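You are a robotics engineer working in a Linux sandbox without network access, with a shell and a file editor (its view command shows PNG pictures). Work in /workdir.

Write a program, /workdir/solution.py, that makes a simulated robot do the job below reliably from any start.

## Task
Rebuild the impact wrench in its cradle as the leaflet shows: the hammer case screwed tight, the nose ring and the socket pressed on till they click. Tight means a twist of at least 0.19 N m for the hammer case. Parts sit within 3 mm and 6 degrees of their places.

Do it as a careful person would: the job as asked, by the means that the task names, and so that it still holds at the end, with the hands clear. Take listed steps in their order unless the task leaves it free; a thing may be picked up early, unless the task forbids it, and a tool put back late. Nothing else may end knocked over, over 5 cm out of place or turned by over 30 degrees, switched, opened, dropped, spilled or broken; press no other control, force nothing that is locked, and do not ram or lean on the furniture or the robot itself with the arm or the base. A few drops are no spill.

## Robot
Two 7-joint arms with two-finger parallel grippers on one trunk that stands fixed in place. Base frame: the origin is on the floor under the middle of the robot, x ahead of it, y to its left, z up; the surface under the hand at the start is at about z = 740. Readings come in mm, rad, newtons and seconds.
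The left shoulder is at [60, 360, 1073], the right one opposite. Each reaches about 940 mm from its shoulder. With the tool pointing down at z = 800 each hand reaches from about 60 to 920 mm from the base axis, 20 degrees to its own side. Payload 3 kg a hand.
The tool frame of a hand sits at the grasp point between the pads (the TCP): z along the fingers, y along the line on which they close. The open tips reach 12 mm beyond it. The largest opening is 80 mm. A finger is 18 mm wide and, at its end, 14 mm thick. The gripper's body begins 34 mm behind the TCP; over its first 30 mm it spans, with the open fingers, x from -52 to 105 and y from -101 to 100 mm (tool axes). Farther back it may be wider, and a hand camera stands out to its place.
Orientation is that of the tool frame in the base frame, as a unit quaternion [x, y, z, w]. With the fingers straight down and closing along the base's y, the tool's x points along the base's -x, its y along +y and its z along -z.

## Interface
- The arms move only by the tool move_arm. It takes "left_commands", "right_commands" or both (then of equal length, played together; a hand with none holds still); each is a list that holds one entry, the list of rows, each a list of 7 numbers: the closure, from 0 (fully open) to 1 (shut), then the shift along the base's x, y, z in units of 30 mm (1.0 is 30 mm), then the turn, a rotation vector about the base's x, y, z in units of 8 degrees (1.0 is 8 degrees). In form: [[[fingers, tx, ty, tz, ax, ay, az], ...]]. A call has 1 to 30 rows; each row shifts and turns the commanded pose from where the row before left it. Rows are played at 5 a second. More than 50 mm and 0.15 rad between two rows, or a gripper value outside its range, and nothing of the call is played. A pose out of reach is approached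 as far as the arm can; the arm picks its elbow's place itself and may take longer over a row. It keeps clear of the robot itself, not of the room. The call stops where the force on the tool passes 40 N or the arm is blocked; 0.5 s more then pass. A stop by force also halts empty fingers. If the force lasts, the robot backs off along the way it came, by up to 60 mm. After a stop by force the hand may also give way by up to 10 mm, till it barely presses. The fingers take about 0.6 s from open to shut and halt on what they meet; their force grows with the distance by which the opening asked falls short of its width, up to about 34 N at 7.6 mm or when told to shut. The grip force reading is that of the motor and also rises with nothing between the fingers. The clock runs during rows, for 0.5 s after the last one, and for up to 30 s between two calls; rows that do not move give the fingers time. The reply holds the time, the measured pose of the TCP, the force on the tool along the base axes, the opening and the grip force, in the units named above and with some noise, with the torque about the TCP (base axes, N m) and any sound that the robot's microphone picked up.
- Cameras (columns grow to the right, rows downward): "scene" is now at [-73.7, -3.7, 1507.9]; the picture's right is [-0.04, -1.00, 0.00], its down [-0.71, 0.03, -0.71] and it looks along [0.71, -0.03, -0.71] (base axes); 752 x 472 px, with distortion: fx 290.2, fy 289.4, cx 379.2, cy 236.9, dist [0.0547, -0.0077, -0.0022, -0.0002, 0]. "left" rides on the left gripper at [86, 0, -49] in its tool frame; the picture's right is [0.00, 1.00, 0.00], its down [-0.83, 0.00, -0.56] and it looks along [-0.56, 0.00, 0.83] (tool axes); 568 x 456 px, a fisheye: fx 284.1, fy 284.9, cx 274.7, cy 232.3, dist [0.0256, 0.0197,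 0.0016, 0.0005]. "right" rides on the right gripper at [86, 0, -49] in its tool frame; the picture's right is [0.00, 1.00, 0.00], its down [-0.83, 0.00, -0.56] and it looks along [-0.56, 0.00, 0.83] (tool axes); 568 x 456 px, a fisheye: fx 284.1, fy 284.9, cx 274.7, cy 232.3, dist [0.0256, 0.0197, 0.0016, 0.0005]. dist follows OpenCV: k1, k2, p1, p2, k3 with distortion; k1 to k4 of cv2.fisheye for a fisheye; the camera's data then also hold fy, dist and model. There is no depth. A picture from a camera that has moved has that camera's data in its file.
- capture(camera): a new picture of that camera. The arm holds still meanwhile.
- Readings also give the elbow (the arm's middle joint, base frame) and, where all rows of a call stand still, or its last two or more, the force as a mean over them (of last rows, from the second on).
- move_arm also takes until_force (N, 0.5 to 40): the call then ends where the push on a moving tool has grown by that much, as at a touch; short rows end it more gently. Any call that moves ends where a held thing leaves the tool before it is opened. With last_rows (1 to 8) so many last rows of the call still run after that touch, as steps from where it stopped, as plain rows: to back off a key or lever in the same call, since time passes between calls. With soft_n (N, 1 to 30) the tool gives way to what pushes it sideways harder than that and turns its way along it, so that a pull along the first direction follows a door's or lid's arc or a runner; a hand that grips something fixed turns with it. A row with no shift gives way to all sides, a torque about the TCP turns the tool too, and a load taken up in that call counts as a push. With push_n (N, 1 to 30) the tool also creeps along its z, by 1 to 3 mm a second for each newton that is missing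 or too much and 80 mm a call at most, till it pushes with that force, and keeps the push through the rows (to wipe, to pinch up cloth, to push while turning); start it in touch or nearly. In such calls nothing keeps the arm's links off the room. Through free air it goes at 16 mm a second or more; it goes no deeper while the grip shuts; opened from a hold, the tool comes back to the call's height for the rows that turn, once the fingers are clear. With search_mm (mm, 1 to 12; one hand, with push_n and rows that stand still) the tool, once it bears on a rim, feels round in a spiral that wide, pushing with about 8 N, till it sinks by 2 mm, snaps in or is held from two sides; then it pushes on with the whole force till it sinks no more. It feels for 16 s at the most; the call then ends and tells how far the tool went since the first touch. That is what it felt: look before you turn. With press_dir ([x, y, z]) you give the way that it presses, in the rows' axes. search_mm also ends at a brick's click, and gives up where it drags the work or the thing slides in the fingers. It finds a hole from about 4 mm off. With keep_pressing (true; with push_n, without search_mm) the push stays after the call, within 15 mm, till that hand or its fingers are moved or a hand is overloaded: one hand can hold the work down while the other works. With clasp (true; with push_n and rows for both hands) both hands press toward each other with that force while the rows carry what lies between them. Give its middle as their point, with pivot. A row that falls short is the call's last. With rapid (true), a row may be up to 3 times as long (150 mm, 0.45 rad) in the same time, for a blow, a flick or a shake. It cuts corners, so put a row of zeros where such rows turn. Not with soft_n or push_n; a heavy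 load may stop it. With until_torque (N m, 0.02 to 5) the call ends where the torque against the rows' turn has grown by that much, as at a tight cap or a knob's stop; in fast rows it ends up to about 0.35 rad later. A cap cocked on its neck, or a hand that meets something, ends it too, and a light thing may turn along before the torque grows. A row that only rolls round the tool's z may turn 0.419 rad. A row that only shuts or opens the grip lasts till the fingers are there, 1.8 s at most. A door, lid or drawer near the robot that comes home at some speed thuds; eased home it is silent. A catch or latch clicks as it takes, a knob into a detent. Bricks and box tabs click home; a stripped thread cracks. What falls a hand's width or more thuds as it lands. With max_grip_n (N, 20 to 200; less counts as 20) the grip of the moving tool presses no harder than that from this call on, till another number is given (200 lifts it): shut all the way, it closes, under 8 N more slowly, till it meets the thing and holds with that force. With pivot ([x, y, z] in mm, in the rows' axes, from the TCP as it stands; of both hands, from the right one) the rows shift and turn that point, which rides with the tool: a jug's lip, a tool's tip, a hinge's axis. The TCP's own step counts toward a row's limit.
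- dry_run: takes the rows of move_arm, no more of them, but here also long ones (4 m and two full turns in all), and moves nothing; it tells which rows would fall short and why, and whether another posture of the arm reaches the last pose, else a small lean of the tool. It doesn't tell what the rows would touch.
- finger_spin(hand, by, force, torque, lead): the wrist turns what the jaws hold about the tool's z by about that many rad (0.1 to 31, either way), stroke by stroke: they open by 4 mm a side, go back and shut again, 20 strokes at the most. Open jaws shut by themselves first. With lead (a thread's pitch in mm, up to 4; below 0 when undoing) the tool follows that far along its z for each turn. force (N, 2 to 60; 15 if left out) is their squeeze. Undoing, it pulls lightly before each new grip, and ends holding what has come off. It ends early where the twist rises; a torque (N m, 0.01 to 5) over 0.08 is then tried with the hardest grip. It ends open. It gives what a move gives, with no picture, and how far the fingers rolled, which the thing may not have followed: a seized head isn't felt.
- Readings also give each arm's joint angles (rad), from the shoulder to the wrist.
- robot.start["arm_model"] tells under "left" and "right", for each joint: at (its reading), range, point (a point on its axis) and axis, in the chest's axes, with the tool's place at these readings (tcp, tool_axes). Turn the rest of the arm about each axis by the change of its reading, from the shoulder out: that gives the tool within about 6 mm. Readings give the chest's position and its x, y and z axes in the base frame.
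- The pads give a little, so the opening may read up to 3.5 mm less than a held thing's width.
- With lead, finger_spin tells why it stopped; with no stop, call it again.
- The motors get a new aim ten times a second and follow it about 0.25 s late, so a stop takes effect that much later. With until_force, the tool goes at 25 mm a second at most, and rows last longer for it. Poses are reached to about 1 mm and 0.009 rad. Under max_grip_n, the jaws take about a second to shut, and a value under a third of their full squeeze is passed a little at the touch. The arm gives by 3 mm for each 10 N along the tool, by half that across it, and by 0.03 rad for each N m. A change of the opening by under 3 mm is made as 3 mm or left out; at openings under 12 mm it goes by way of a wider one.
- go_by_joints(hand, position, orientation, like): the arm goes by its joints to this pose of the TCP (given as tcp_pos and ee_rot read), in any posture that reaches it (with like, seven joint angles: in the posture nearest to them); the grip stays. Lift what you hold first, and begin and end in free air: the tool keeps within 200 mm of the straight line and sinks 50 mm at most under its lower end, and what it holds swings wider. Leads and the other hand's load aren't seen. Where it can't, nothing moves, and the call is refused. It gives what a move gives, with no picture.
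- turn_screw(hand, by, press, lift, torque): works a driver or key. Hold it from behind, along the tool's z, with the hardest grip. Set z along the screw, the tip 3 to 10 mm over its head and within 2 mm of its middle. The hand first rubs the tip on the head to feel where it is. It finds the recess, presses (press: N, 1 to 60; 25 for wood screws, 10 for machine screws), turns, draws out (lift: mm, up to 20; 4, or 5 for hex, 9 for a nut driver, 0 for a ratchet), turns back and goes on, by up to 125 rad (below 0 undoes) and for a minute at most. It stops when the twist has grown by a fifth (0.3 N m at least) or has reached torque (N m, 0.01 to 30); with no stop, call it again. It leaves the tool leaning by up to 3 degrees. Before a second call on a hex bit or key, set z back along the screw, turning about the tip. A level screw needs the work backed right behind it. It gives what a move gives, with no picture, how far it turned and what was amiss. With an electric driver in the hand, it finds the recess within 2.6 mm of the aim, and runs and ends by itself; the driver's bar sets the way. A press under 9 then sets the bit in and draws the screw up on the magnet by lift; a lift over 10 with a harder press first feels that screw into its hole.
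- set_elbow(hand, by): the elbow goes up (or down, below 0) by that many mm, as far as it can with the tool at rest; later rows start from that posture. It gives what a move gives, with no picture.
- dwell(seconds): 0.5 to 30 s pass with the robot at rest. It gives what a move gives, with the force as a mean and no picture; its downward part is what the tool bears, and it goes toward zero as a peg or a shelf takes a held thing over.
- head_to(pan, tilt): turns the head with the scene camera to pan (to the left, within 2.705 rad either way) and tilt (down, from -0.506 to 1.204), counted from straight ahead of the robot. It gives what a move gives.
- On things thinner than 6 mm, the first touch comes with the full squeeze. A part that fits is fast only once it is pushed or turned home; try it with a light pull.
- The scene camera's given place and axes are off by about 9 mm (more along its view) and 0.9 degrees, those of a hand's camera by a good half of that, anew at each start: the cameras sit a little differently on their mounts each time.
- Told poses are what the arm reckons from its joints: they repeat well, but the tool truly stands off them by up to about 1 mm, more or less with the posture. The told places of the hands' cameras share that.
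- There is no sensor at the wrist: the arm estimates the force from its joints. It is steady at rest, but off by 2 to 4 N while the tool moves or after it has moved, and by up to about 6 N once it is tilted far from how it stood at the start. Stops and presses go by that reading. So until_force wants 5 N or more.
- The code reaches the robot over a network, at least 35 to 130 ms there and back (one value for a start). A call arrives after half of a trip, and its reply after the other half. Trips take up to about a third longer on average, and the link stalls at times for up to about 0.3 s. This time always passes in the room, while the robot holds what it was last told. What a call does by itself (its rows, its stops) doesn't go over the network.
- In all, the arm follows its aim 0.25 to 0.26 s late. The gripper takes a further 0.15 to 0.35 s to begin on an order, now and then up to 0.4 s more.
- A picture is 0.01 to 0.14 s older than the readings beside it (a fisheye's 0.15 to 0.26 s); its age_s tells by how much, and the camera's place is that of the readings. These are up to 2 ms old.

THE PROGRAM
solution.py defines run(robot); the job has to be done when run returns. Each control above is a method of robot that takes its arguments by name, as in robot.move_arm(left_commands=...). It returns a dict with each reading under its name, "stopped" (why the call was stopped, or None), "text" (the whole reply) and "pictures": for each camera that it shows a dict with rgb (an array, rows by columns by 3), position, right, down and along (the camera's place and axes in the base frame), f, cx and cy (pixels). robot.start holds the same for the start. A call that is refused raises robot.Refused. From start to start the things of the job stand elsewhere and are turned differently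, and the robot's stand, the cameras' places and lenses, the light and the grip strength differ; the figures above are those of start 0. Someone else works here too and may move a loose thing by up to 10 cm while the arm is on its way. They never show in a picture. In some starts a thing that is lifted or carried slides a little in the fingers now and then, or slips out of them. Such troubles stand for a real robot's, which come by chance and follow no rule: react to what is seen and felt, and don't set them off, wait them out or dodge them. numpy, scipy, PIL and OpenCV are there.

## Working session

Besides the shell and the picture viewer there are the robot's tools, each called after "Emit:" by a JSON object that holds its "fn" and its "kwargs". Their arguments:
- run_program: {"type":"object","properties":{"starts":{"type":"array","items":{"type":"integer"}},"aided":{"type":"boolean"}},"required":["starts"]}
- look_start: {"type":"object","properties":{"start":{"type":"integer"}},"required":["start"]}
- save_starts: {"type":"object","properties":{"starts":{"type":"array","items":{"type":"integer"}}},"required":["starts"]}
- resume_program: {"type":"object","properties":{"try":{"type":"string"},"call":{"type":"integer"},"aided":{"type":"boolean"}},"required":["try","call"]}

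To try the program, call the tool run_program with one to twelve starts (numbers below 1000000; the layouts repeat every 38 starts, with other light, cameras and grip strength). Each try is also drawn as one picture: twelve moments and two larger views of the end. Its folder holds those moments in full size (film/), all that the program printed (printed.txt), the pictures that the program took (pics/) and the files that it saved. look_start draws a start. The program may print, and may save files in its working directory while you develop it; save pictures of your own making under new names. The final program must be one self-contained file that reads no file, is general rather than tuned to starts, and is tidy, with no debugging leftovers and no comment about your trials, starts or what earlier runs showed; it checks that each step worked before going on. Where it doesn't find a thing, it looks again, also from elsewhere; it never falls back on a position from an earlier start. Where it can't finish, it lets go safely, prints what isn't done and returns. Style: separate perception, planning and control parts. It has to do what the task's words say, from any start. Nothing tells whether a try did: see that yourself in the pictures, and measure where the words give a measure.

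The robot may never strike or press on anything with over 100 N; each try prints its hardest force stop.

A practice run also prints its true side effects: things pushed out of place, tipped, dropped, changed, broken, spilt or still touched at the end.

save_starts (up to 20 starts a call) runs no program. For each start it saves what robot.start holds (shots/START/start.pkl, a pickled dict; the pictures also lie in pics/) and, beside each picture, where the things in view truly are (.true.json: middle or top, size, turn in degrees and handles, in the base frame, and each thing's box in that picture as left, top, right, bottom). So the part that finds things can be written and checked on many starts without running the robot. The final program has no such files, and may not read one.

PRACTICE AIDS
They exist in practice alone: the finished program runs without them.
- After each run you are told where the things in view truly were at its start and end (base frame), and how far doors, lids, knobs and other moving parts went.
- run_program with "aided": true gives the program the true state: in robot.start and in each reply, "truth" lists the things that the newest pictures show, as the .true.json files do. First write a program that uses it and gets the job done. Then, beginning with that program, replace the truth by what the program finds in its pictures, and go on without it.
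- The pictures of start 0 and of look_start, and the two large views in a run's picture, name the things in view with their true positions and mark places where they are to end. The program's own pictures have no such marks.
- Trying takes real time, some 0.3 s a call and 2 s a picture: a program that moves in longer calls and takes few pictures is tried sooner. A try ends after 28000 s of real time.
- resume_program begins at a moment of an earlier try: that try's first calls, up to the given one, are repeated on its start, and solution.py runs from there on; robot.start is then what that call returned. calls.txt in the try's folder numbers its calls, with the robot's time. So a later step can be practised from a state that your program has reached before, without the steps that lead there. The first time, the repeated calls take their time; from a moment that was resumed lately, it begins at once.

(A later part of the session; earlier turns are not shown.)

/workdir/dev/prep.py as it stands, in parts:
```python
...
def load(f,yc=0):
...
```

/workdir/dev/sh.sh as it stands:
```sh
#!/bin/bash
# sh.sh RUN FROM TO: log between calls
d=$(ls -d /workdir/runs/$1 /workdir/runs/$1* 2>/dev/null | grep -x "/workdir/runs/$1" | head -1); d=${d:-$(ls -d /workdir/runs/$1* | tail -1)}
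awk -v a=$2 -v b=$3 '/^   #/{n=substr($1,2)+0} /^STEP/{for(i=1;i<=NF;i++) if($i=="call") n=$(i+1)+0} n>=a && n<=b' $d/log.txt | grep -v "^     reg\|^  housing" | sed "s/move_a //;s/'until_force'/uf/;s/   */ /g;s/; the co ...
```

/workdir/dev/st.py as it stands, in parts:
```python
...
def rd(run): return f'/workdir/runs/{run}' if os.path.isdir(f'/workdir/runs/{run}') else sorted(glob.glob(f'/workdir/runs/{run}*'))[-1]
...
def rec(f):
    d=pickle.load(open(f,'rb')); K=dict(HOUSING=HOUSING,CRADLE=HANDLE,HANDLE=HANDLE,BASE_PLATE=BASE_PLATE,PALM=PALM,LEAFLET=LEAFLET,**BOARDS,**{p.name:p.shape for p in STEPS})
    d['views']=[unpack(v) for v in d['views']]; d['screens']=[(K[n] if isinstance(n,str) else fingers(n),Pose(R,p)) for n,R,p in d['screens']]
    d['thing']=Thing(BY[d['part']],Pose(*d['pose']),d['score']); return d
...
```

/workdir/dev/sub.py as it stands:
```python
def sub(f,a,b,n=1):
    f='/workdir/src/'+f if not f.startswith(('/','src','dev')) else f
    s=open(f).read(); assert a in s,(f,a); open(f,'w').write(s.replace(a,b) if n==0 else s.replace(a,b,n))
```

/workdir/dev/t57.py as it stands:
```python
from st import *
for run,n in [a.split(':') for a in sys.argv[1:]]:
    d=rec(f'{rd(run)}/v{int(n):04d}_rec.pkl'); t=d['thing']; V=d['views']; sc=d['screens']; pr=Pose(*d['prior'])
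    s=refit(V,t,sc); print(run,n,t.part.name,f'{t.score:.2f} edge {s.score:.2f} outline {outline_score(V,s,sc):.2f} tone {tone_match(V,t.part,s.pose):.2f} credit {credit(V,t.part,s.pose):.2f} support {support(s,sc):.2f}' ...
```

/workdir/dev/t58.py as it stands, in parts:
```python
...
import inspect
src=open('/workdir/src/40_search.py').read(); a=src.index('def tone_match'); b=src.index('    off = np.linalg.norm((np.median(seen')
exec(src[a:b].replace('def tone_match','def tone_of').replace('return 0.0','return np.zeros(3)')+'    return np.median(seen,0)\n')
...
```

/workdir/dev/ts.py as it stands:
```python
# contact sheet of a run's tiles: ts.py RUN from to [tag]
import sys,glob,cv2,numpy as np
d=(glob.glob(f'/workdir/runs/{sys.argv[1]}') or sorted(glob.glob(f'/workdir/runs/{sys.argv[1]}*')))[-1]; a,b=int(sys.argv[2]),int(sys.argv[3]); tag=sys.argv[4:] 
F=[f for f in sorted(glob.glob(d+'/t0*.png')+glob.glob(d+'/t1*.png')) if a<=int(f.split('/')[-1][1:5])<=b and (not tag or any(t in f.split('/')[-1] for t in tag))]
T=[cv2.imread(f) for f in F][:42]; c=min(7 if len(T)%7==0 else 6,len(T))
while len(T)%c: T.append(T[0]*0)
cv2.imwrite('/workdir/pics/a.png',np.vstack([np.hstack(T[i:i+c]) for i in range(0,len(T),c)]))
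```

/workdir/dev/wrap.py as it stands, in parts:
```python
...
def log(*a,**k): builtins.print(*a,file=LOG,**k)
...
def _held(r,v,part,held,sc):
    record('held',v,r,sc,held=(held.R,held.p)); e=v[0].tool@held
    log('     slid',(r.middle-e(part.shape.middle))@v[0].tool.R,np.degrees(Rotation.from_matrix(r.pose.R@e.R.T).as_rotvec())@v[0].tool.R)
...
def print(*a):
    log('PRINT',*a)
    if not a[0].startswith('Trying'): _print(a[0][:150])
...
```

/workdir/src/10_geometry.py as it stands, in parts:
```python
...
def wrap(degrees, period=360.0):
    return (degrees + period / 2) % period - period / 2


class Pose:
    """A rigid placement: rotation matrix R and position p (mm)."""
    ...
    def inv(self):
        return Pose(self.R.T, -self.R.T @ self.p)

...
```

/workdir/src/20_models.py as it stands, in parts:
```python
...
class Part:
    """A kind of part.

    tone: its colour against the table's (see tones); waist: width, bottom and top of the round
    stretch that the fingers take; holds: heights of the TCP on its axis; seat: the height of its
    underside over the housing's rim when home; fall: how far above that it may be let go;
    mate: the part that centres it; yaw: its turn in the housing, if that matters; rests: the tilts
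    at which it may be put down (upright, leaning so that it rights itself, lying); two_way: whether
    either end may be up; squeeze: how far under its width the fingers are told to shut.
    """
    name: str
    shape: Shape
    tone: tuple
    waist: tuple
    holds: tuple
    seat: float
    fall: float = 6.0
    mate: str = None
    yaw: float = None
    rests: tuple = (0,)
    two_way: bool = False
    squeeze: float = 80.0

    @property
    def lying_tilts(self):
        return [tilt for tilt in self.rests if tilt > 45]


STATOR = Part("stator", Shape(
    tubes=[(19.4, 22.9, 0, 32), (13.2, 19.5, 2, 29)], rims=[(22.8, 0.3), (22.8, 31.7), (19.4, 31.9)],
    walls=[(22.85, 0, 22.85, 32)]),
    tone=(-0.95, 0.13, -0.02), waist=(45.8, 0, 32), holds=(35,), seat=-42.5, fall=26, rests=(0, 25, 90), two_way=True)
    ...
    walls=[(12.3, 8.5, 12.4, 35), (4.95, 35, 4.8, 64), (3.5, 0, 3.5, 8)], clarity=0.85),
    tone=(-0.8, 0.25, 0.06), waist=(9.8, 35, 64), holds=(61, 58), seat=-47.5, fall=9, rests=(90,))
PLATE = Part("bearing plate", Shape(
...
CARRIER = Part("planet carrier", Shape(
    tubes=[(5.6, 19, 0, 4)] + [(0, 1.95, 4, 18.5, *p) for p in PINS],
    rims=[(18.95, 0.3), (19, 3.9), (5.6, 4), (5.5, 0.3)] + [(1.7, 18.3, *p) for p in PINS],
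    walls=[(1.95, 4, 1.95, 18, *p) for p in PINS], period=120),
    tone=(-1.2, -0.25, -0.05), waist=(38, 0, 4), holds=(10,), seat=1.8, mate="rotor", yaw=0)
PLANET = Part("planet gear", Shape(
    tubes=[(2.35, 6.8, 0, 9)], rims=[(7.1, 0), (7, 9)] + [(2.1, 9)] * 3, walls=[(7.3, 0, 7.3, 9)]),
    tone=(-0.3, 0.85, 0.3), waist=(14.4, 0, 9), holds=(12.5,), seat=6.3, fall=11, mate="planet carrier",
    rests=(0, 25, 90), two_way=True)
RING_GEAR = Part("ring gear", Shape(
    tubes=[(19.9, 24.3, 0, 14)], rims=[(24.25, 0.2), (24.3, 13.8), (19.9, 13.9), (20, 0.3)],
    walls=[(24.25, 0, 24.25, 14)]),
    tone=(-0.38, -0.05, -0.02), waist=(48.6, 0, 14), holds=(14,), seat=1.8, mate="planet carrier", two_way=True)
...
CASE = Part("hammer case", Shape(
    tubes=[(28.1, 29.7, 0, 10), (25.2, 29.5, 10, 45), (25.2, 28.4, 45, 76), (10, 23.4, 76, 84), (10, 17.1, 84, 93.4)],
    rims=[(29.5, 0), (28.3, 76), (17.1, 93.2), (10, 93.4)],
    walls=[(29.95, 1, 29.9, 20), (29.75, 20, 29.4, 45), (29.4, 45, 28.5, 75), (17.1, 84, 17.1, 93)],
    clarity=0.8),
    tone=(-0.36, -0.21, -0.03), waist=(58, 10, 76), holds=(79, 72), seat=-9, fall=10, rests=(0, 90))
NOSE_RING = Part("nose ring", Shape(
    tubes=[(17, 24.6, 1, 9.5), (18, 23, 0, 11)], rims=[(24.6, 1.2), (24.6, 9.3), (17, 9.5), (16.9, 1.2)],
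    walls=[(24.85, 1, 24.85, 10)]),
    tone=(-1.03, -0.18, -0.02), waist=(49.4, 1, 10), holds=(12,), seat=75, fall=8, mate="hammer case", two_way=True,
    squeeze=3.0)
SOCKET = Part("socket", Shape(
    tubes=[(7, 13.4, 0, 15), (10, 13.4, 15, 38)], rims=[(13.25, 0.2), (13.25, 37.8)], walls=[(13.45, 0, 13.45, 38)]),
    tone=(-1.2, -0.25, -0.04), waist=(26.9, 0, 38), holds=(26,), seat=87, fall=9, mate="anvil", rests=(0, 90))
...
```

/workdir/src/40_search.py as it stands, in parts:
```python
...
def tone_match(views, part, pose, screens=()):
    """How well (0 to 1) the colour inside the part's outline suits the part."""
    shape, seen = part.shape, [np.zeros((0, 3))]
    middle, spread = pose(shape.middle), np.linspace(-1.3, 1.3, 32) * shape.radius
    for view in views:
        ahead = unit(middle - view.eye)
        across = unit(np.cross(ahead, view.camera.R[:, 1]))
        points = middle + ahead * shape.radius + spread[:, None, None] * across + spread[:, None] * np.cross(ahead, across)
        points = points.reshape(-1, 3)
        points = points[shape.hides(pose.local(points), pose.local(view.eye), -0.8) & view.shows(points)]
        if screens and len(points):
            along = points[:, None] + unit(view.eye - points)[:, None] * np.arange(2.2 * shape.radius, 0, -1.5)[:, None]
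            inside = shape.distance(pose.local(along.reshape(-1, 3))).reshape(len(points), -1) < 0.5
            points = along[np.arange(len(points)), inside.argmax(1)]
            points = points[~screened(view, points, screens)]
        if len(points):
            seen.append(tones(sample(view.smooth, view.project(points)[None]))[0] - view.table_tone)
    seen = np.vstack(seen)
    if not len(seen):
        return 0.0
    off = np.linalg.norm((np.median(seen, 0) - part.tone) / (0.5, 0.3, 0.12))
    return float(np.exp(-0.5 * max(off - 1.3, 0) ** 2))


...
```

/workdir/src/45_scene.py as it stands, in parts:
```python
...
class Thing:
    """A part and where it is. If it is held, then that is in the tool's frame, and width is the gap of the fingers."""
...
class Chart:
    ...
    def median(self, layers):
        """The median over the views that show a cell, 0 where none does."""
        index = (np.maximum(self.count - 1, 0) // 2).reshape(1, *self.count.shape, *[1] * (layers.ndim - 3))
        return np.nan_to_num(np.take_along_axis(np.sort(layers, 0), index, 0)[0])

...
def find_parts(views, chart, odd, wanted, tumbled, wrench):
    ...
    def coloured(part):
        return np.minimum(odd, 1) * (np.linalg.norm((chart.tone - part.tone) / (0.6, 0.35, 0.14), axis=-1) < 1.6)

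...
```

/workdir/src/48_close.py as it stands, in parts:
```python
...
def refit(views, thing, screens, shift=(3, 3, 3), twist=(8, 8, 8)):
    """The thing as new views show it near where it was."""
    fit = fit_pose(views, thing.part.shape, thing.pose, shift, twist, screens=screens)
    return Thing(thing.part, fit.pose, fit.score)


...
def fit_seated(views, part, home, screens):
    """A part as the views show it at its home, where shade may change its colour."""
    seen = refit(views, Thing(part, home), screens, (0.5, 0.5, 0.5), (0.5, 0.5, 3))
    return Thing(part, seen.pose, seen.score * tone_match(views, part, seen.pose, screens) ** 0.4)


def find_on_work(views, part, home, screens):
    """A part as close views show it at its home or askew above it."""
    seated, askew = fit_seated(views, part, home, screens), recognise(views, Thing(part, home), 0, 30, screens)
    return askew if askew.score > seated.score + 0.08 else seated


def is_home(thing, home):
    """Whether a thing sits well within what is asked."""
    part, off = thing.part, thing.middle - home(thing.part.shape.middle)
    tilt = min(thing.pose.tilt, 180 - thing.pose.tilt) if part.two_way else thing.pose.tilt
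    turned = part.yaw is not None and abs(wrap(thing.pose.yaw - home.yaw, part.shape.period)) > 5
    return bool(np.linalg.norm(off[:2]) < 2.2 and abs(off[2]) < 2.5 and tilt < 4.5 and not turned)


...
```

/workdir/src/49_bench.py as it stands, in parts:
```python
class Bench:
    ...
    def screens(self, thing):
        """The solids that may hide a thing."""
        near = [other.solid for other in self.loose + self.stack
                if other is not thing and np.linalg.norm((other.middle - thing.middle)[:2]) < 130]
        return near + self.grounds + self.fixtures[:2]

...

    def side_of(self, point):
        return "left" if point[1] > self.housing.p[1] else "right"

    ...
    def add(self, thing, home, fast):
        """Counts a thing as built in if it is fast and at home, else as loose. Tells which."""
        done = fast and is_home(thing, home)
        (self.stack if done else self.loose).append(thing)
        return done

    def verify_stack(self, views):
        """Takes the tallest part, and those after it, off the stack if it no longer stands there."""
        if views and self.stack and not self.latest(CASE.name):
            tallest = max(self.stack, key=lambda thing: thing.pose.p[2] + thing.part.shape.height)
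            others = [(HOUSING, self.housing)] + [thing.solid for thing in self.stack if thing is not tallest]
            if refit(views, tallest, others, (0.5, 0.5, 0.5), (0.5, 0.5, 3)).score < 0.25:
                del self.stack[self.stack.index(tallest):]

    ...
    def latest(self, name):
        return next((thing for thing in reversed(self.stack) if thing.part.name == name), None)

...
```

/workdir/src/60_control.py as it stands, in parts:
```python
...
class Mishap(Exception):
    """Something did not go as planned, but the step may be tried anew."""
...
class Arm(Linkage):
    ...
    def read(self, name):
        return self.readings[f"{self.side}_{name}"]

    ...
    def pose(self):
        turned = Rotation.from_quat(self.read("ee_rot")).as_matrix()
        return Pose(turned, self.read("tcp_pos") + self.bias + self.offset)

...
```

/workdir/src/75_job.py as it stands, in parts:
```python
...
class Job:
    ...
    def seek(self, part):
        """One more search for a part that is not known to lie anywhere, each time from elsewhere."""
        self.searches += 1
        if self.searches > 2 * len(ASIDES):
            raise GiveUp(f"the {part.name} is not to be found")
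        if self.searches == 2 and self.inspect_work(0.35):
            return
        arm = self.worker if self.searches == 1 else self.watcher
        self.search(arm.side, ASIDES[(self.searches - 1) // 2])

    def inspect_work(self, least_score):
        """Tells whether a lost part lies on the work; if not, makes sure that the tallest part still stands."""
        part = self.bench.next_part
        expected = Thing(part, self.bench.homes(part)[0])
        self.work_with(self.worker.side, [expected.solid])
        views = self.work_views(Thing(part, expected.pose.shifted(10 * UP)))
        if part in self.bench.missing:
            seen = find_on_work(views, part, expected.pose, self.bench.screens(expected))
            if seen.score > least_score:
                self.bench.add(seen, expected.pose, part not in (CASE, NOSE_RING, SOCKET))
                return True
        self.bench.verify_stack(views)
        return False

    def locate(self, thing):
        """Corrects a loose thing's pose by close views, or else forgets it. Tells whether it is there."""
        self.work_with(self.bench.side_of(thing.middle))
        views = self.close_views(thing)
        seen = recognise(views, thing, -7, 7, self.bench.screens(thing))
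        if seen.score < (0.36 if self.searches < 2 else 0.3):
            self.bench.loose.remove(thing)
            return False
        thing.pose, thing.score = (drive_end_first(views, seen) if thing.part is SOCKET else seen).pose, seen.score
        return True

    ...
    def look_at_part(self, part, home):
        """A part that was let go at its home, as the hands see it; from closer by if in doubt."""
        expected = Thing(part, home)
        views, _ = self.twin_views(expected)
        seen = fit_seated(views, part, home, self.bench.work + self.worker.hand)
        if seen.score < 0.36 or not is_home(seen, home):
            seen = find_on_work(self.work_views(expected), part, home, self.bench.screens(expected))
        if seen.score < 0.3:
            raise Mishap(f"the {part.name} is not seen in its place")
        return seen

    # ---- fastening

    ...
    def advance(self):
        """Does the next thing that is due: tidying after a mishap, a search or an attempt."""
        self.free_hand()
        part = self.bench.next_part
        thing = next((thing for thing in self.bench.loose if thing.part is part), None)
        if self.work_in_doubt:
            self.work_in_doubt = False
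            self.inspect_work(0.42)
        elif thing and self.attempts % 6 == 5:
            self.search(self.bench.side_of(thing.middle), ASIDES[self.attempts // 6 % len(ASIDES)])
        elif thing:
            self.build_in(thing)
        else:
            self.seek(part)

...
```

```bash
cd /workdir/dev && cat > t60.py <<'E'
from st import *
from multiprocessing import Pool
def one(run):
    out=''
    for f in sorted(glob.glob(run+'/v*_seated.pkl')):
        d=pickle.load(open(f,'rb'))
        if d['part'] not in('ring gear','cam shaft'): continue
        d=rec(f); home=Pose(*d['prior']); V=d['views']; sc=d['screens']; t=d['thing']
        C=next(Thing(CARRIER,p) for s,p in sc if s is CARRIER.shape)
        if t.part is RING_GEAR:
            c=refit(V,C,[x for x in sc if x[0] is not CARRIER.shape]+[t.solid],(1,1,.2),(.2,.2,3))
            out=f'{f[14:-11]} ring {(t.pose.p-home.p)[:2]} carrier {(c.pose.p-C.pose.p)[:2]} {wrap(c.pose.yaw-C.pose.yaw):.1f} s{c.score:.2f}'
        else:
            b=refit(V,Thing(t.part,home),sc,(1.5,1.5,.5),(.5,.5,3)); n=open(run+'/log.txt').read().count('held cam sha')
            return out+f' | cam {(b.pose.p-C.pose.p)[:2]} {wrap(b.pose.yaw-C.pose.yaw,120):.1f} s{b.score:.2f} tries {n}'
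F=sorted(f for p in ('032','033','036') for f in glob.glob(f'/workdir/runs/{p}*'))
with Pool(2) as p: [print(r) for r in p.map(one,F) if r]
E
OMP_NUM_THREADS=1 OPENBLAS_NUM_THREADS=1 python3 t60.py; grep -n "STEP 4 " -A75 ../runs/036_start36/log.txt | grep "held\|slid\|touch\|MISH\|seated\|until_force': 6" | cut -c1-150 | head -24
```

```text
032_start10/v0170 ring [0.12 0.04] carrier [-0.24  0.11] -0.5 s0.44 | cam [-0.02  0.02] -0.5 s0.56 tries 1
032_start14/v0206 ring [0.28 0.15] carrier [-0.52  0.03] -1.4 s0.40 | cam [0.14 0.58] -0.3 s0.59 tries 1
032_start15/v0177 ring [ 0.37 -0.18] carrier [-0.13  0.33] -1.4 s0.42 | cam [-0.19 -0.13] -0.3 s0.51 tries 1
032_start16/v0206 ring [ 1.3  -0.48] carrier [0.39 0.03] 0.5 s0.48 | cam [0.17 0.07] 0.8 s0.62 tries 1
032_start17/v0171 ring [ 0.01 -0.53] carrier [-0.08 -0.28] -0.6 s0.34 | cam [ 0.64 -0.71] -0.2 s0.55 tries 1
032_start19/v0174 ring [-0.22 -0.74] carrier [0.18 0.42] 0.7 s0.40 | cam [-0.19  0.01] -0.1 s0.57 tries 1
032_start20/v0567 ring [ 0.81 -0.92] carrier [0.01 0.07] 0.8 s0.35 | cam [-0.01 -0.35] -0.3 s0.30 tries 84
032_start21/v0217 ring [ 0.38 -0.23] carrier [0.17 0.11] 1.0 s0.34 | cam [ 0.28 -0.47] -0.1 s0.48 tries 1
032_start27/v0310 ring [0.3  0.21] carrier [ 0.03 -0.28] 0.8 s0.45 | cam [ 0.06 -0.29] 0.1 s0.53 tries 1
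032_start3/v0254 ring [-0.07 -0.25] carrier [-0.17  0.47] 1.2 s0.39 | cam [ 0.83 -0.83] 0.4 s0.46 tries 1
033_start20/v0211 ring [ 0.41 -0.8 ] carrier [-0.08  0.06] -1.5 s0.45 | cam [ 0.58 -0.23] -0.8 s0.58 tries 1
033_start22/v0196 ring [ 0.2  -0.03] carrier [ 0.08 -0.32] -0.2 s0.46 | cam [ 0.28 -0.47] 0.3 s0.56 tries 1
033_start23/v0172 ring [0.9  0.15] carrier [0.19 0.05] -0.6 s0.41 | cam [-0.02 -0.6 ] 0.3 s0.64 tries 1
033_start24/v0210 ring [ 0.34 -0.07] carrier [-0.13 -0.42] -0.6 s0.37 | cam [ 0.71 -0.41] 0.1 s0.57 tries 1
033_start25/v0173 ring [ 0.37 -0.45] carrier [-0.21  0.32] 1.0 s0.46 | cam [ 0.63 -0.43] 0.3 s0.49 tries 1
033_start28/v0171 ring [-0.07 -0.44] carrier [-0.05 -0.55] 0.1 s0.43 | cam [ 0.51 -0.14] 0.2 s0.58 tries 1
033_start29/v0170 ring [ 0.2  -0.17] carrier [0.2 0.1] 0.3 s0.38 | cam [ 1.19 -0.18] -0.1 s0.51 tries 1
033_start30/v0202 ring [0.92 0.17] carrier [-0.34  0.54] -0.8 s0.36 | cam [-0.32 -0.68] -0.5 s0.54 tries 1
033_start31/v0240 ring [ 0.36 -0.09] carrier [-0.34 -0.11] -1.1 s0.42 | cam [-0.32 -0.13] 0.1 s0.55 tries 1
036_start26/v0205 ring [0.24 0.06] carrier [ 0.06 -0.29] -2.0 s0.45 | cam [ 0.75 -1.2 ] 0.1 s0.60 tries 1
036_start31/v0205 ring [ 0.2  -0.44] carrier [0.15 0.89] -0.0 s0.38 | cam [-0.5   0.23] -0.5 s0.55 tries 1
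036_start32/v0222 ring [0.7  0.13] carrier [0.39 0.34] 1.6 s0.43 | cam [ 0.11 -0.18] -0.2 s0.56 tries 1
036_start34/v0183 ring [-0.56 -0.46] carrier [-0.14  0.14] -1.4 s0.43 | cam [0.18 0.12] -0.2 s0.50 tries 1
036_start35/v0200 ring [-0.82  0.19] carrier [-1.29  0.19] -0.5 s0.41 | cam [-0.12  0.37] -0.2 s0.52 tries 1
036_start36/v0260 ring [ 0.09 -0.39] carrier [-0.02 -0.19] 1.0 s0.44 | cam [ 0.85 -0.31] 0.8 s0.48 tries 1
036_start37/v0173 ring [ 0.1 -0.2] carrier [-0.32  0.18] 0.7 s0.34 | cam [ 0.65 -0.78] -0.6 s0.53 tries 1
189-  held planet  [678.62 -98.24 850.73] t0.8@161 y-129.8 s0.56
190-     slid [-1.39 -0.02  0.57] [ 0. -1.  0.]
192-   #152 move_a l17 {'until_force': 6} [674.8 -98.4 846.7] F[0.8 0.  1.1] w12.6 E179,1180 q-0.0,1.0 stopped in row 7 (left hand): touch 
196-  held planet  [677.62 -97.97 840.01] t0.6@165 y-129.8 s0.64
197-     slid [-1.14  0.03  0.75] [ 0.01 -0.67  0.01]
199-   #157 move_a l18 {'until_force': 6} [673.4 -98.6 846.9] F[2.5 0.2 0.9] w12.6 E179,1179 q-0.0,1.1 stopped in row 8 (left hand): touch 
203-  held planet  [676.71 -98.2  841.  ] t0.1@17 y-129.8 s0.54
204-     slid [0.02 0.   0.02] [ 0.   -0.05  0.  ]
207-   #163 move_a l18 {'until_force': 6} [675.  -97.7 846.6] F[-0.7  0.1 -0.9] w12.6 E180,1177 q-0.0,1.1 stopped in row 9 (left hand): touch 
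211-  held planet  [677.58 -97.08 841.13] t0.1@33 y-129.8 s0.59
212-     slid [0.02 0.   0.02] [ 0.   -0.05  0.  ]
214-   #168 move_a l18 {'until_force': 6} [672.3 -98.5 846.7] F[ 1.1 -0.5 -0.5] w12.6 E180,1181 q-0.0,1.1 stopped in row 9 (left hand): touch 
218-  held planet  [675.47 -97.63 840.72] t0.5@-25 y-130.3 s0.64
219-     slid [ 0.01  0.02 -0.03] [ 0.01 -0.08  0.01]
221-   #173 move_a l18 {'until_force': 6} [673.7 -97.5 846.8] F[0.8 1.6 1.1] w12.6 E180,1178 q-0.0,1.1 stopped in row 7 (left hand): touch 
225-  held planet  [675.87 -96.51 841.07] t0.5@-25 y-130.2 s0.67
226-     slid [ 0. -0.  0.] [-0.   -0.02 -0.  ]
228-   #178 move_a l18 {'until_force': 6} [673.5 -99.1 846.6] F[1.8 1.1 0.7] w12.6 E180,1178 q-0.0,1.1 stopped in row 9 (left hand): touch 
230-  MISHAP the planet gear does not go into its place
256-  held planet  [676.63 -97.45 850.95] t0.4@171 y30.1 s0.39
257-     slid [-0.05 -0.04 -0.07] [-0.   -0.57  0.  ]
260-   #203 move_a l17 {'until_force': 6} [676.4 -98.8 833.8] F[1.2 1.4 1.5] w12.6 E181,1172 q-0.1,1.0 stopped in row 16 (left hand): touch 
265-  seated planet  [677.29 -97.86 820.9 ] t0.0@70 y30.1 s0.38
280-  held planet  [ 658.52 -109.96  849.86] t1.1@58 y170.4 s0.47
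```

```bash
cd /workdir/dev && cat > t61.py <<'E'
from st import *
for run in sys.argv[1:]:
  for f in sorted(glob.glob(rd(run)+'/v*_held.pkl')):
    d=pickle.load(open(f,'rb'))
    if d['part']!='planet gear': continue
    d=rec(f); V=d['views']; sc=d['screens']; t=d['thing']
    C=next(Thing(CARRIER,p) for s,p in sc if s is CARRIER.shape)
    c=refit(V,C,[x for x in sc if x[0] is not CARRIER.shape]+[t.solid],(1,1,.2),(.2,.2,3))
    print(f'{f[14:-9]} carrier {(c.pose.p-C.pose.p)[:2]} {wrap(c.pose.yaw-C.pose.yaw):.1f} s{c.score:.2f}')
E
python3 t61.py 036_start36 036_start29 036_start35 033_start23 033_start22 033_start28 | head -50
```

```text
036_start36/v0150 carrier [ 1.12 -0.72] 3.1 s0.33
036_start36/v0155 carrier [-0.08 -0.16] 0.9 s0.37
036_start36/v0160 carrier [ 0.41 -0.48] 1.4 s0.34
036_start36/v0166 carrier [-0.06 -0.16] 1.2 s0.35
036_start36/v0171 carrier [-0.03 -0.15] 2.4 s0.36
036_start36/v0176 carrier [ 0.6  -0.48] 0.5 s0.44
036_start36/v0200 carrier [ 0.58 -0.37] 0.4 s0.46
036_start36/v0219 carrier [-0.67 -1.4 ] 0.3 s0.51
036_start36/v0236 carrier [ 0.83 -0.89] 2.6 s0.48
036_start29/v0112 carrier [0.15 0.05] -0.1 s0.59
036_start29/v0143 carrier [-0.2  -1.22] 1.0 s0.44
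036_start29/v0326 carrier [-0.52 -0.45] -0.6 s0.35
036_start29/v0332 carrier [-0.41 -0.14] -0.1 s0.34
036_start29/v0337 carrier [-0.2 -0.3] -0.4 s0.32
036_start29/v0342 carrier [-0.28 -0.66] -1.8 s0.34
036_start29/v0347 carrier [-0.22  0.15] 1.2 s0.29
036_start29/v0353 carrier [-0.45 -0.49] -2.9 s0.34
036_start35/v0137 carrier [0.09 0.15] -1.2 s0.56
036_start35/v0155 carrier [-1.13 -0.7 ] -2.1 s0.54
036_start35/v0177 carrier [-1.33  0.69] -1.2 s0.55
033_start23/v0112 carrier [0.12 0.05] -0.4 s0.61
033_start23/v0131 carrier [-0.35 -0.7 ] -1.2 s0.64
033_start23/v0148 carrier [ 1.17 -0.78] 1.9 s0.56
033_start22/v0134 carrier [-0.12  0.09] -0.5 s0.56
033_start22/v0154 carrier [-0.28 -0.15] 0.8 s0.53
033_start22/v0171 carrier [-1.01  0.11] 0.3 s0.58
033_start28/v0111 carrier [ 0.08 -0.03] -0.9 s0.55
033_start28/v0129 carrier [ 0.54 -0.16] -0.8 s0.58
033_start28/v0147 carrier [-0.28  0.27] -0.8 s0.60
```

```bash
cd /workdir && python3 - <<'E'
import sys; sys.path.insert(0,'dev')
from sub import sub
sub('20_models.py','''    tone: its colour against the table's (see tones); waist''','''    tone: its colour, or colours, against the table's (see tones); waist''')
sub('20_models.py','''either end may be up; squeeze: how far under its width the fingers are told to shut.''','''either end may be up; squeeze: how far under its width the fingers are told to shut; play: how
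    far it may shift sideways at its home.''')
sub('20_models.py','''    squeeze: float = 80.0

''','''    squeeze: float = 80.0
    play: float = 0.5

    def tone_gap(self, seen, spread, shade=0.0):
        """How far (in spreads) some tones are from the part's, which shade may darken by so much."""
        off = seen[..., None, :] - np.atleast_2d(self.tone)
        off[..., 0] -= np.clip(off[..., 0], -shade, 0)
        return np.linalg.norm(off / spread, axis=-1).min(-1)

''')
sub('20_models.py','''    tone=(-0.8, 0.25, 0.06), waist=(9.8, 35, 64), holds=(61, 58), seat=-47.5, fall=9, rests=(90,))''','''    tone=((-0.8, 0.25, 0.06), (-1.2, -0.2, -0.03)), waist=(9.8, 35, 64), holds=(61, 58), seat=-47.5, fall=9,
    rests=(90,))''')
sub('20_models.py','''mate="planet carrier",
    rests=(0, 25, 90), two_way=True)''','''mate="planet carrier",
    rests=(0, 25, 90), two_way=True, play=1.5)''')
sub('40_search.py','''off = np.linalg.norm((np.median(seen, 0) - part.tone) / (0.5, 0.3, 0.12))''','''off = part.tone_gap(np.median(seen, 0), (0.5, 0.3, 0.12), 0.3)''')
sub('45_scene.py','''(np.linalg.norm((chart.tone - part.tone) / (0.6, 0.35, 0.14), axis=-1) < 1.6)''','''(part.tone_gap(chart.tone, (0.6, 0.35, 0.14)) < 1.6)''')
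sub('48_close.py','''seen = refit(views, Thing(part, home), screens, (0.5, 0.5, 0.5), (0.5, 0.5, 3))''','''seen = refit(views, Thing(part, home), screens, (part.play, part.play, 0.5), (0.5, 0.5, 3))''')
sub('48_close.py','np.linalg.norm(off[:2]) < 2.2 and','np.linalg.norm(off[:2]) < 1.9 + part.play and')
sub('49_bench.py','''    def side_of(self, point):''','''    def on_work(self, thing):
        return np.linalg.norm((thing.middle - self.housing.p)[:2]) < 35

    def side_of(self, point):''')
sub('49_bench.py','''    def verify_stack(self, views):''','''    def follow_carrier(self, views, planet):
        """Corrects the pose of the carrier, which may have given way to a planet, and of those that it bears."""
        carrier = self.latest(CARRIER.name)
        seen = refit(views, carrier, self.screens(carrier) + [planet.solid], (1, 1, 0.1), (0.1, 0.1, 2))
        motion = seen.pose @ carrier.pose.inv()
        for thing in self.stack[self.stack.index(carrier):] if seen.score > 0.42 else ():
            thing.pose = motion @ thing.pose

    def verify_stack(self, views):''')
sub('75_job.py','''        if part in self.bench.missing:
            seen = find_on_work(views, part, expected.pose, self.bench.screens(expected))
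            if seen.score > least_score:
                self.bench.add(seen, expected.pose, part not in (CASE, NOSE_RING, SOCKET))
                return True
        self.bench.verify_stack(views)
''','''        strays = [thing for thing in self.bench.loose if thing.part is part and self.bench.on_work(thing)]
        self.bench.loose = [thing for thing in self.bench.loose if thing not in strays]
        if part in self.bench.missing:
            seen = find_on_work(views, part, expected.pose, self.bench.screens(expected))
            if seen.score > least_score:
                self.bench.add(seen, expected.pose, part not in (CASE, NOSE_RING, SOCKET))
                return True
        self.bench.loose += strays
        self.bench.verify_stack(views)
''')
sub('75_job.py','''"""Tells whether a lost part lies on the work; if not''','''"""Tells whether a lost or badly set part lies on the work; if not''')
sub('75_job.py','if seen.score < (0.36 if self.searches < 2 else 0.3):','if seen.score < max(0.36 - 0.03 * self.searches, 0.27):')
sub('75_job.py','''            raise Mishap(f"the {part.name} is not seen in its place")
''','''            raise Mishap(f"the {part.name} is not seen in its place")
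        if part is PLANET:
            self.bench.follow_carrier(views, seen)
''')
sub('75_job.py','''thing = next((thing for thing in self.bench.loose if thing.part is part), None)''','''thing = max((thing for thing in self.bench.loose if thing.part is part), key=self.bench.on_work, default=None)''')
E
cd dev; sed -i 's/^    like=.*$/    like=odd/' t50.py; python3 t57.py 036_start33:53 036_start33:81 036_start33:117 036_start33:85; cat t36.py
```

```text
036_start33 53 rotor 0.28 edge 0.48 outline 0.48 tone 1.00 credit 1.00 support 1.00 [0.49, 0.57] moved 0.4
036_start33 81 rotor 0.24 edge 0.47 outline 0.47 tone 1.00 credit 1.00 support 1.00 [0.48, 0.57] moved 0.4
036_start33 117 rotor 0.21 edge 0.23 outline 0.22 tone 0.97 credit 0.93 support 1.00 [0.31, 0.15] moved 16.5
036_start33 85 rotor 0.26 edge 0.30 outline 0.32 tone 1.00 credit 1.00 support 1.00 [0.32, 0.32] moved 7.4
# re-run recognise on stored records: t36.py RUN...
from st import *
out=[]
for run in sys.argv[1:]:
  for f in recs(run,'*_rec'):
    d=rec(f); prior=Thing(d['thing'].part,Pose(*d['prior'])); onwork=prior.middle[2]>785 and abs(prior.middle[0]-665)<14 and prior.pose.tilt<.01
    t=time.time(); r=recognise(d['views'],prior,*((0,30) if onwork else (-7,7)),d['screens']); o=d['thing']
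    e=np.linalg.norm(r.middle-o.middle); out.append((o.part.name,o.score,r.score,e))
    if e>1 or r.score<.42: print(run[4:],f[-12:-8],o.part.name,'W'*int(onwork),f'{o.middle.round()} t{o.pose.tilt:.0f} s{o.score:.2f} -> {r.middle.round()} t{r.pose.tilt:.0f} s{r.score:.2f}',flush=True)
for n in BY:
    a=np.array([o[1:3] for o in out if o[0]==n and o[3]<1 and o[1]>.36])
    if len(a): print(f'{n[:6]} {a[:,0].mean():.2f}>{a[:,1].mean():.2f}',end='; ')
print()
```

```bash
cd /workdir/dev && (OMP_NUM_THREADS=1 OPENBLAS_NUM_THREADS=1 timeout 560 python3 t36.py 036_start32 036_start36 036_start34 032_start14 > /tmp/a.txt & OMP_NUM_THREADS=1 OPENBLAS_NUM_THREADS=1 timeout 560 python3 t36.py 036_start31 036_start33 030_start27 > /tmp/b.txt; wait); cat /tmp/a.txt /tmp/b.txt | cut -c1-170
```

```text
start32 0336 hammer case  [ 844. -198.  778.] t106 s0.25 -> [ 844. -198.  778.] t106 s0.25
start32 0455 socket W [676. -11. 927.] t39 s0.30 -> [676. -11. 927.] t39 s0.30
start32 0467 socket  [667. -10. 918.] t51 s0.30 -> [667. -10. 918.] t51 s0.30
start32 0495 socket W [674.  -8. 925.] t36 s0.27 -> [674.  -8. 925.] t36 s0.27
start34 0258 anvil  [ 689. -173.  749.] t94 s0.37 -> [ 689. -173.  749.] t94 s0.37
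start14 0053 rotor  [644. 384. 751.] t93 s0.41 -> [644. 384. 751.] t93 s0.41
start14 0071 rotor  [644. 385. 751.] t103 s0.40 -> [644. 385. 751.] t103 s0.41
start14 0286 anvil  [ 581. -264.  772.] t16 s0.33 -> [ 581. -264.  772.] t16 s0.33
stator 0.59>0.59; rotor 0.47>0.54; bearin 0.54>0.54; planet 0.58>0.58; planet 0.54>0.54; ring g 0.60>0.60; cam sh 0.61>0.61; spring 0.52>0.52; spring 0.55>0.55; hammer 0.
start31 0295 anvil W [676.  -6. 880.] t86 s0.27 -> [676.  -6. 880.] t86 s0.27
start33 0085 rotor W [669.  -5. 799.] t21 s0.26 -> [666.  -2. 797.] t149 s0.33
start33 0117 rotor  [ 950. -463.  765.] t39 s0.21 -> [ 950. -463.  765.] t39 s0.21
start33 0188 rotor  [ 962. -457.  766.] t40 s0.23 -> [ 962. -457.  766.] t40 s0.23
start33 0250 rotor  [ 974. -435.  755.] t84 s0.18 -> [ 974. -435.  755.] t84 s0.18
start27 0190 cam shaft  [842. 391. 759.] t89 s0.11 -> [842. 372. 763.] t95 s0.20
start27 0247 cam shaft W [671.  49. 846.] t118 s0.30 -> [661.  51. 852.] t6 s0.35
start27 0275 cam shaft  [709. 168. 754.] t101 s0.27 -> [715. 170. 751.] t109 s0.47
start27 0279 cam shaft W [654.  51. 860.] t19 s0.31 -> [664.  51. 852.] t0 s0.36
start27 0335 cam shaft  [709. 171. 754.] t112 s0.37 -> [715. 170. 752.] t112 s0.51
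start27 0341 cam shaft  [718. 166. 760.] t115 s0.37 -> [715. 170. 752.] t112 s0.54
start27 0347 cam shaft  [720. 170. 756.] t98 s0.27 -> [715. 170. 752.] t109 s0.45
start27 0473 cam shaft  [710. 447. 749.] t109 s0.35 -> [709. 447. 750.] t110 s0.40
start27 0513 cam shaft  [634. 530. 751.] t112 s0.44 -> [634. 531. 749.] t109 s0.45
stator 0.56>0.56; rotor 0.56>0.58; bearin 0.54>0.54; planet 0.57>0.57; planet 0.55>0.55; ring g 0.65>0.65; cam sh 0.51>0.56; spring 0.58>0.58; spring 0.53>0.53; hammer 0.
```

```bash
cd /workdir && sed -i 's/self.inspect_work(0.35)/self.inspect_work(0.38)/' src/75_job.py; dev/sh.sh 036_start32 411 456 170 | grep -v "reg \|groove"; python3 dev/ts.py 036_start32 425 456
```

```text
STEP 16 socket call 411 t=954s cpu=147
 #412 r13 [664.9 -1. 982. ] F[1. -0.1 0.1] w79.9 E-258,1296 q-0.1,1.1 
 #414 r22 [664.9 -0.6 982.2] F[0.3 0.3 0.1] w79.9 E-289,1287 q-0.3,1.1 
 drive anvil [663.16 0.28 871.79] t0.4@28 y87.1 s0.49
 #416 r23 [669.6 -393. 828.9] F[0.4 -0.8 0.1] w79.9 E-407,1299 q-0.2,0.6 
 #418 r23 [669.8 -393.4 829.1] F[0.9 -0.3 -1.4] w79.9 E-348,1301 q0.1,0.6 
 rec socket [686.34 -389.74 754.48] t92.0@-169 y-169.5 s0.63
 plan cost 12.3 grasp [654.37 -395.68 764.03] lean 32 yaw 11 home [663.4 0.41 902.25] t0.0@0 y87.1 fall 0.0
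 #420 r18 [630.3 -400.1 806. ] F[2.1 -2.6 0.9] w40.0 E-452,1291 q0.1,-0.3 
 reach_f socket [687.56 -389.52 754.48] t92.0@-169 y-169.5 s0.66
 #422 r15 {uf: 8} [657.5 -395.5 763.8] F[1.8 -1. 0.7] w40.0 E-450,1251 q0.1,-0.4 
 #423 r4 [657.5 -395.4 763.7] F[1.4 -0.4 0.7] w27.3 E-450,1251 q0.1,-0.4 
 #424 r22 [606.1 -24.5 1023.1] F[0.7 -0.8 -2. ] w27.3 E-297,1349 q-0.0,1.0 
 #425 l10 [603.2 60.7 1011.6] F[0. -1.1 -0.7] w79.9 E337,1361 q1.2,0.9 
 #429 l2 [603.2 120.9 1011.3] F[2.1 -1.5 -0.3] w79.9 E350,1367 q1.2,1.0 
 #430 l10 [653.1 166.7 889.3] F[0.6 0.6 -0.1] w79.9 E345,1319 q0.8,0.7 
 held socket [605.05 1.96 1000.08] t67.1@-92 y-92.4 s0.50
 slid [-1.55 -0.2 0.25] [0.03 -2.03 1.83]
 square socket [605.05 1.96 1000.08] t67.1@-92 y-92.4 s0.50
 square [1.25 0.77]
 #431 r30 [664.2 -9.1 962.5] F[3.4 1.4 -2.8] w27.3 E-321,1308 q1.3,0.8 
 #432 r1 [664.2 -9.1 962.5] F[3.4 1.3 -2.5] w27.3 E-321,1308 q1.3,0.8 
 held socket [663.14 0.38 928.54] t0.8@-163 y87.4 s0.54
 slid [-1.18 -0.15 -0.19] [-0.01 0.35 -0.52]
 #435 r5 [664.5 -8.9 952.5] F[1.7 1.8 -3.1] w27.3 E-320,1303 q1.3,0.8 
 #436 r16 {uf: 6} [664.7 -8.6 945.7] F[1.9 1.7 -0.4] w27.3 E-320,1300 q1.3,0.8 stopped in row 8 (right hand): touch 
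 #437 r4 [663.8 -8.6 946. ] F[2.1 1.4 -1.2] w33.2 E-320,1301 q1.3,0.8 {'heard': 'thud'}
 #438 r9 [660.8 -52.7 969.6] F[2.3 3.1 -1.4] w33.2 E-336,1321 q1.3,0.9 
 #439 r29 [665.5 0.3 966.9] F[0.2 -0.9 1. ] w6.5 E-263,1290 q-0.2,1.1 
 #440 r25 {uf: 33} [665.5 0.4 937.4] F[1.4 -0.2 -0.8] w6.5 E-260,1281 q-0.2,1.0 
 , tilt: [0.028, 0.789]
 #441 r11 [665.9 0.7 1001.2] F[1.7 0. -1. ] w6.5 E-265,1297 q-0.2,1.1 
 #442 r7 [665.3 0.5 966.7] F[0.8 -0.2 0. ] w6.5 E-263,1290 q-0.2,1.1 
 #443 r30 {uf: 33} [665.5 0.6 929.4] F[1.7 -0.1 -0.2] w6.5 E-259,1278 q-0.2,1.0 
 , tilt: [0.028, 0.789]
 #444 r1 {uf: 33} [665.6 0.6 929.5] F[1.8 -0.2 -0.1] w6.5 E-259,1278 q-0.2,1.0 
 , tilt: [0.028, 0.789]
 #445 r12 [665.1 0.4 1001.2] F[1.3 -0.8 -0.6] w6.5 E-265,1298 q-0.2,1.1 
 #446 r7 [664.7 0.7 966.4] F[1.4 -0.8 0. ] w6.5 E-263,1290 q-0.2,1.1 
 #447 r30 {uf: 33} [665. -0.1 927.7] F[1.4 0. 0.3] w6.5 E-260,1278 q-0.2,1.0 
 , tilt: [0.028, 0.789]
 #448 r4 {uf: 33} [665.8 0.3 927. ] F[0.6 -0.8 3.1] w6.5 E-259,1278 q-0.2,1.0 
 , tilt: [0.028, 0.789]
 #449 r12 [665.4 0.1 1000.8] F[1.8 -0.5 0.2] w6.5 E-265,1298 q-0.2,1.1 
 seated socket [662.98 0.37 902.06] t0.0@171 y87.1 s0.08
 off [-0.43 -0.04 -0.18]
 #452 r13 [665.6 0.1 995.7] F[0.5 -0.9 0.3] w79.9 E-254,1299 q-0.1,1.1 
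 #454 r22 [665. 0.6 996. ] F[0.9 0. 0.2] w79.9 E-283,1291 q-0.3,1.1 
 seated socket [662.72 0.79 902.38] t0.1@-81 y87.1 s0.10
 off [-0.68 0.38 0.14]
 rec socket [665.3 -6.12 911.69] t38.5@-25 y-19.0 s0.30
 MISHAP the socket does not sit right
PRINT Trying again: the socket does not sit right.
STEP 16 socket call 455 t=1027s cpu=156 DOUBT
 #456 r22 [665.6 0.1 1005. ] F[1.1 -1. -0.8] w79.9 E-255,1301 q-0.1,1.1 
```

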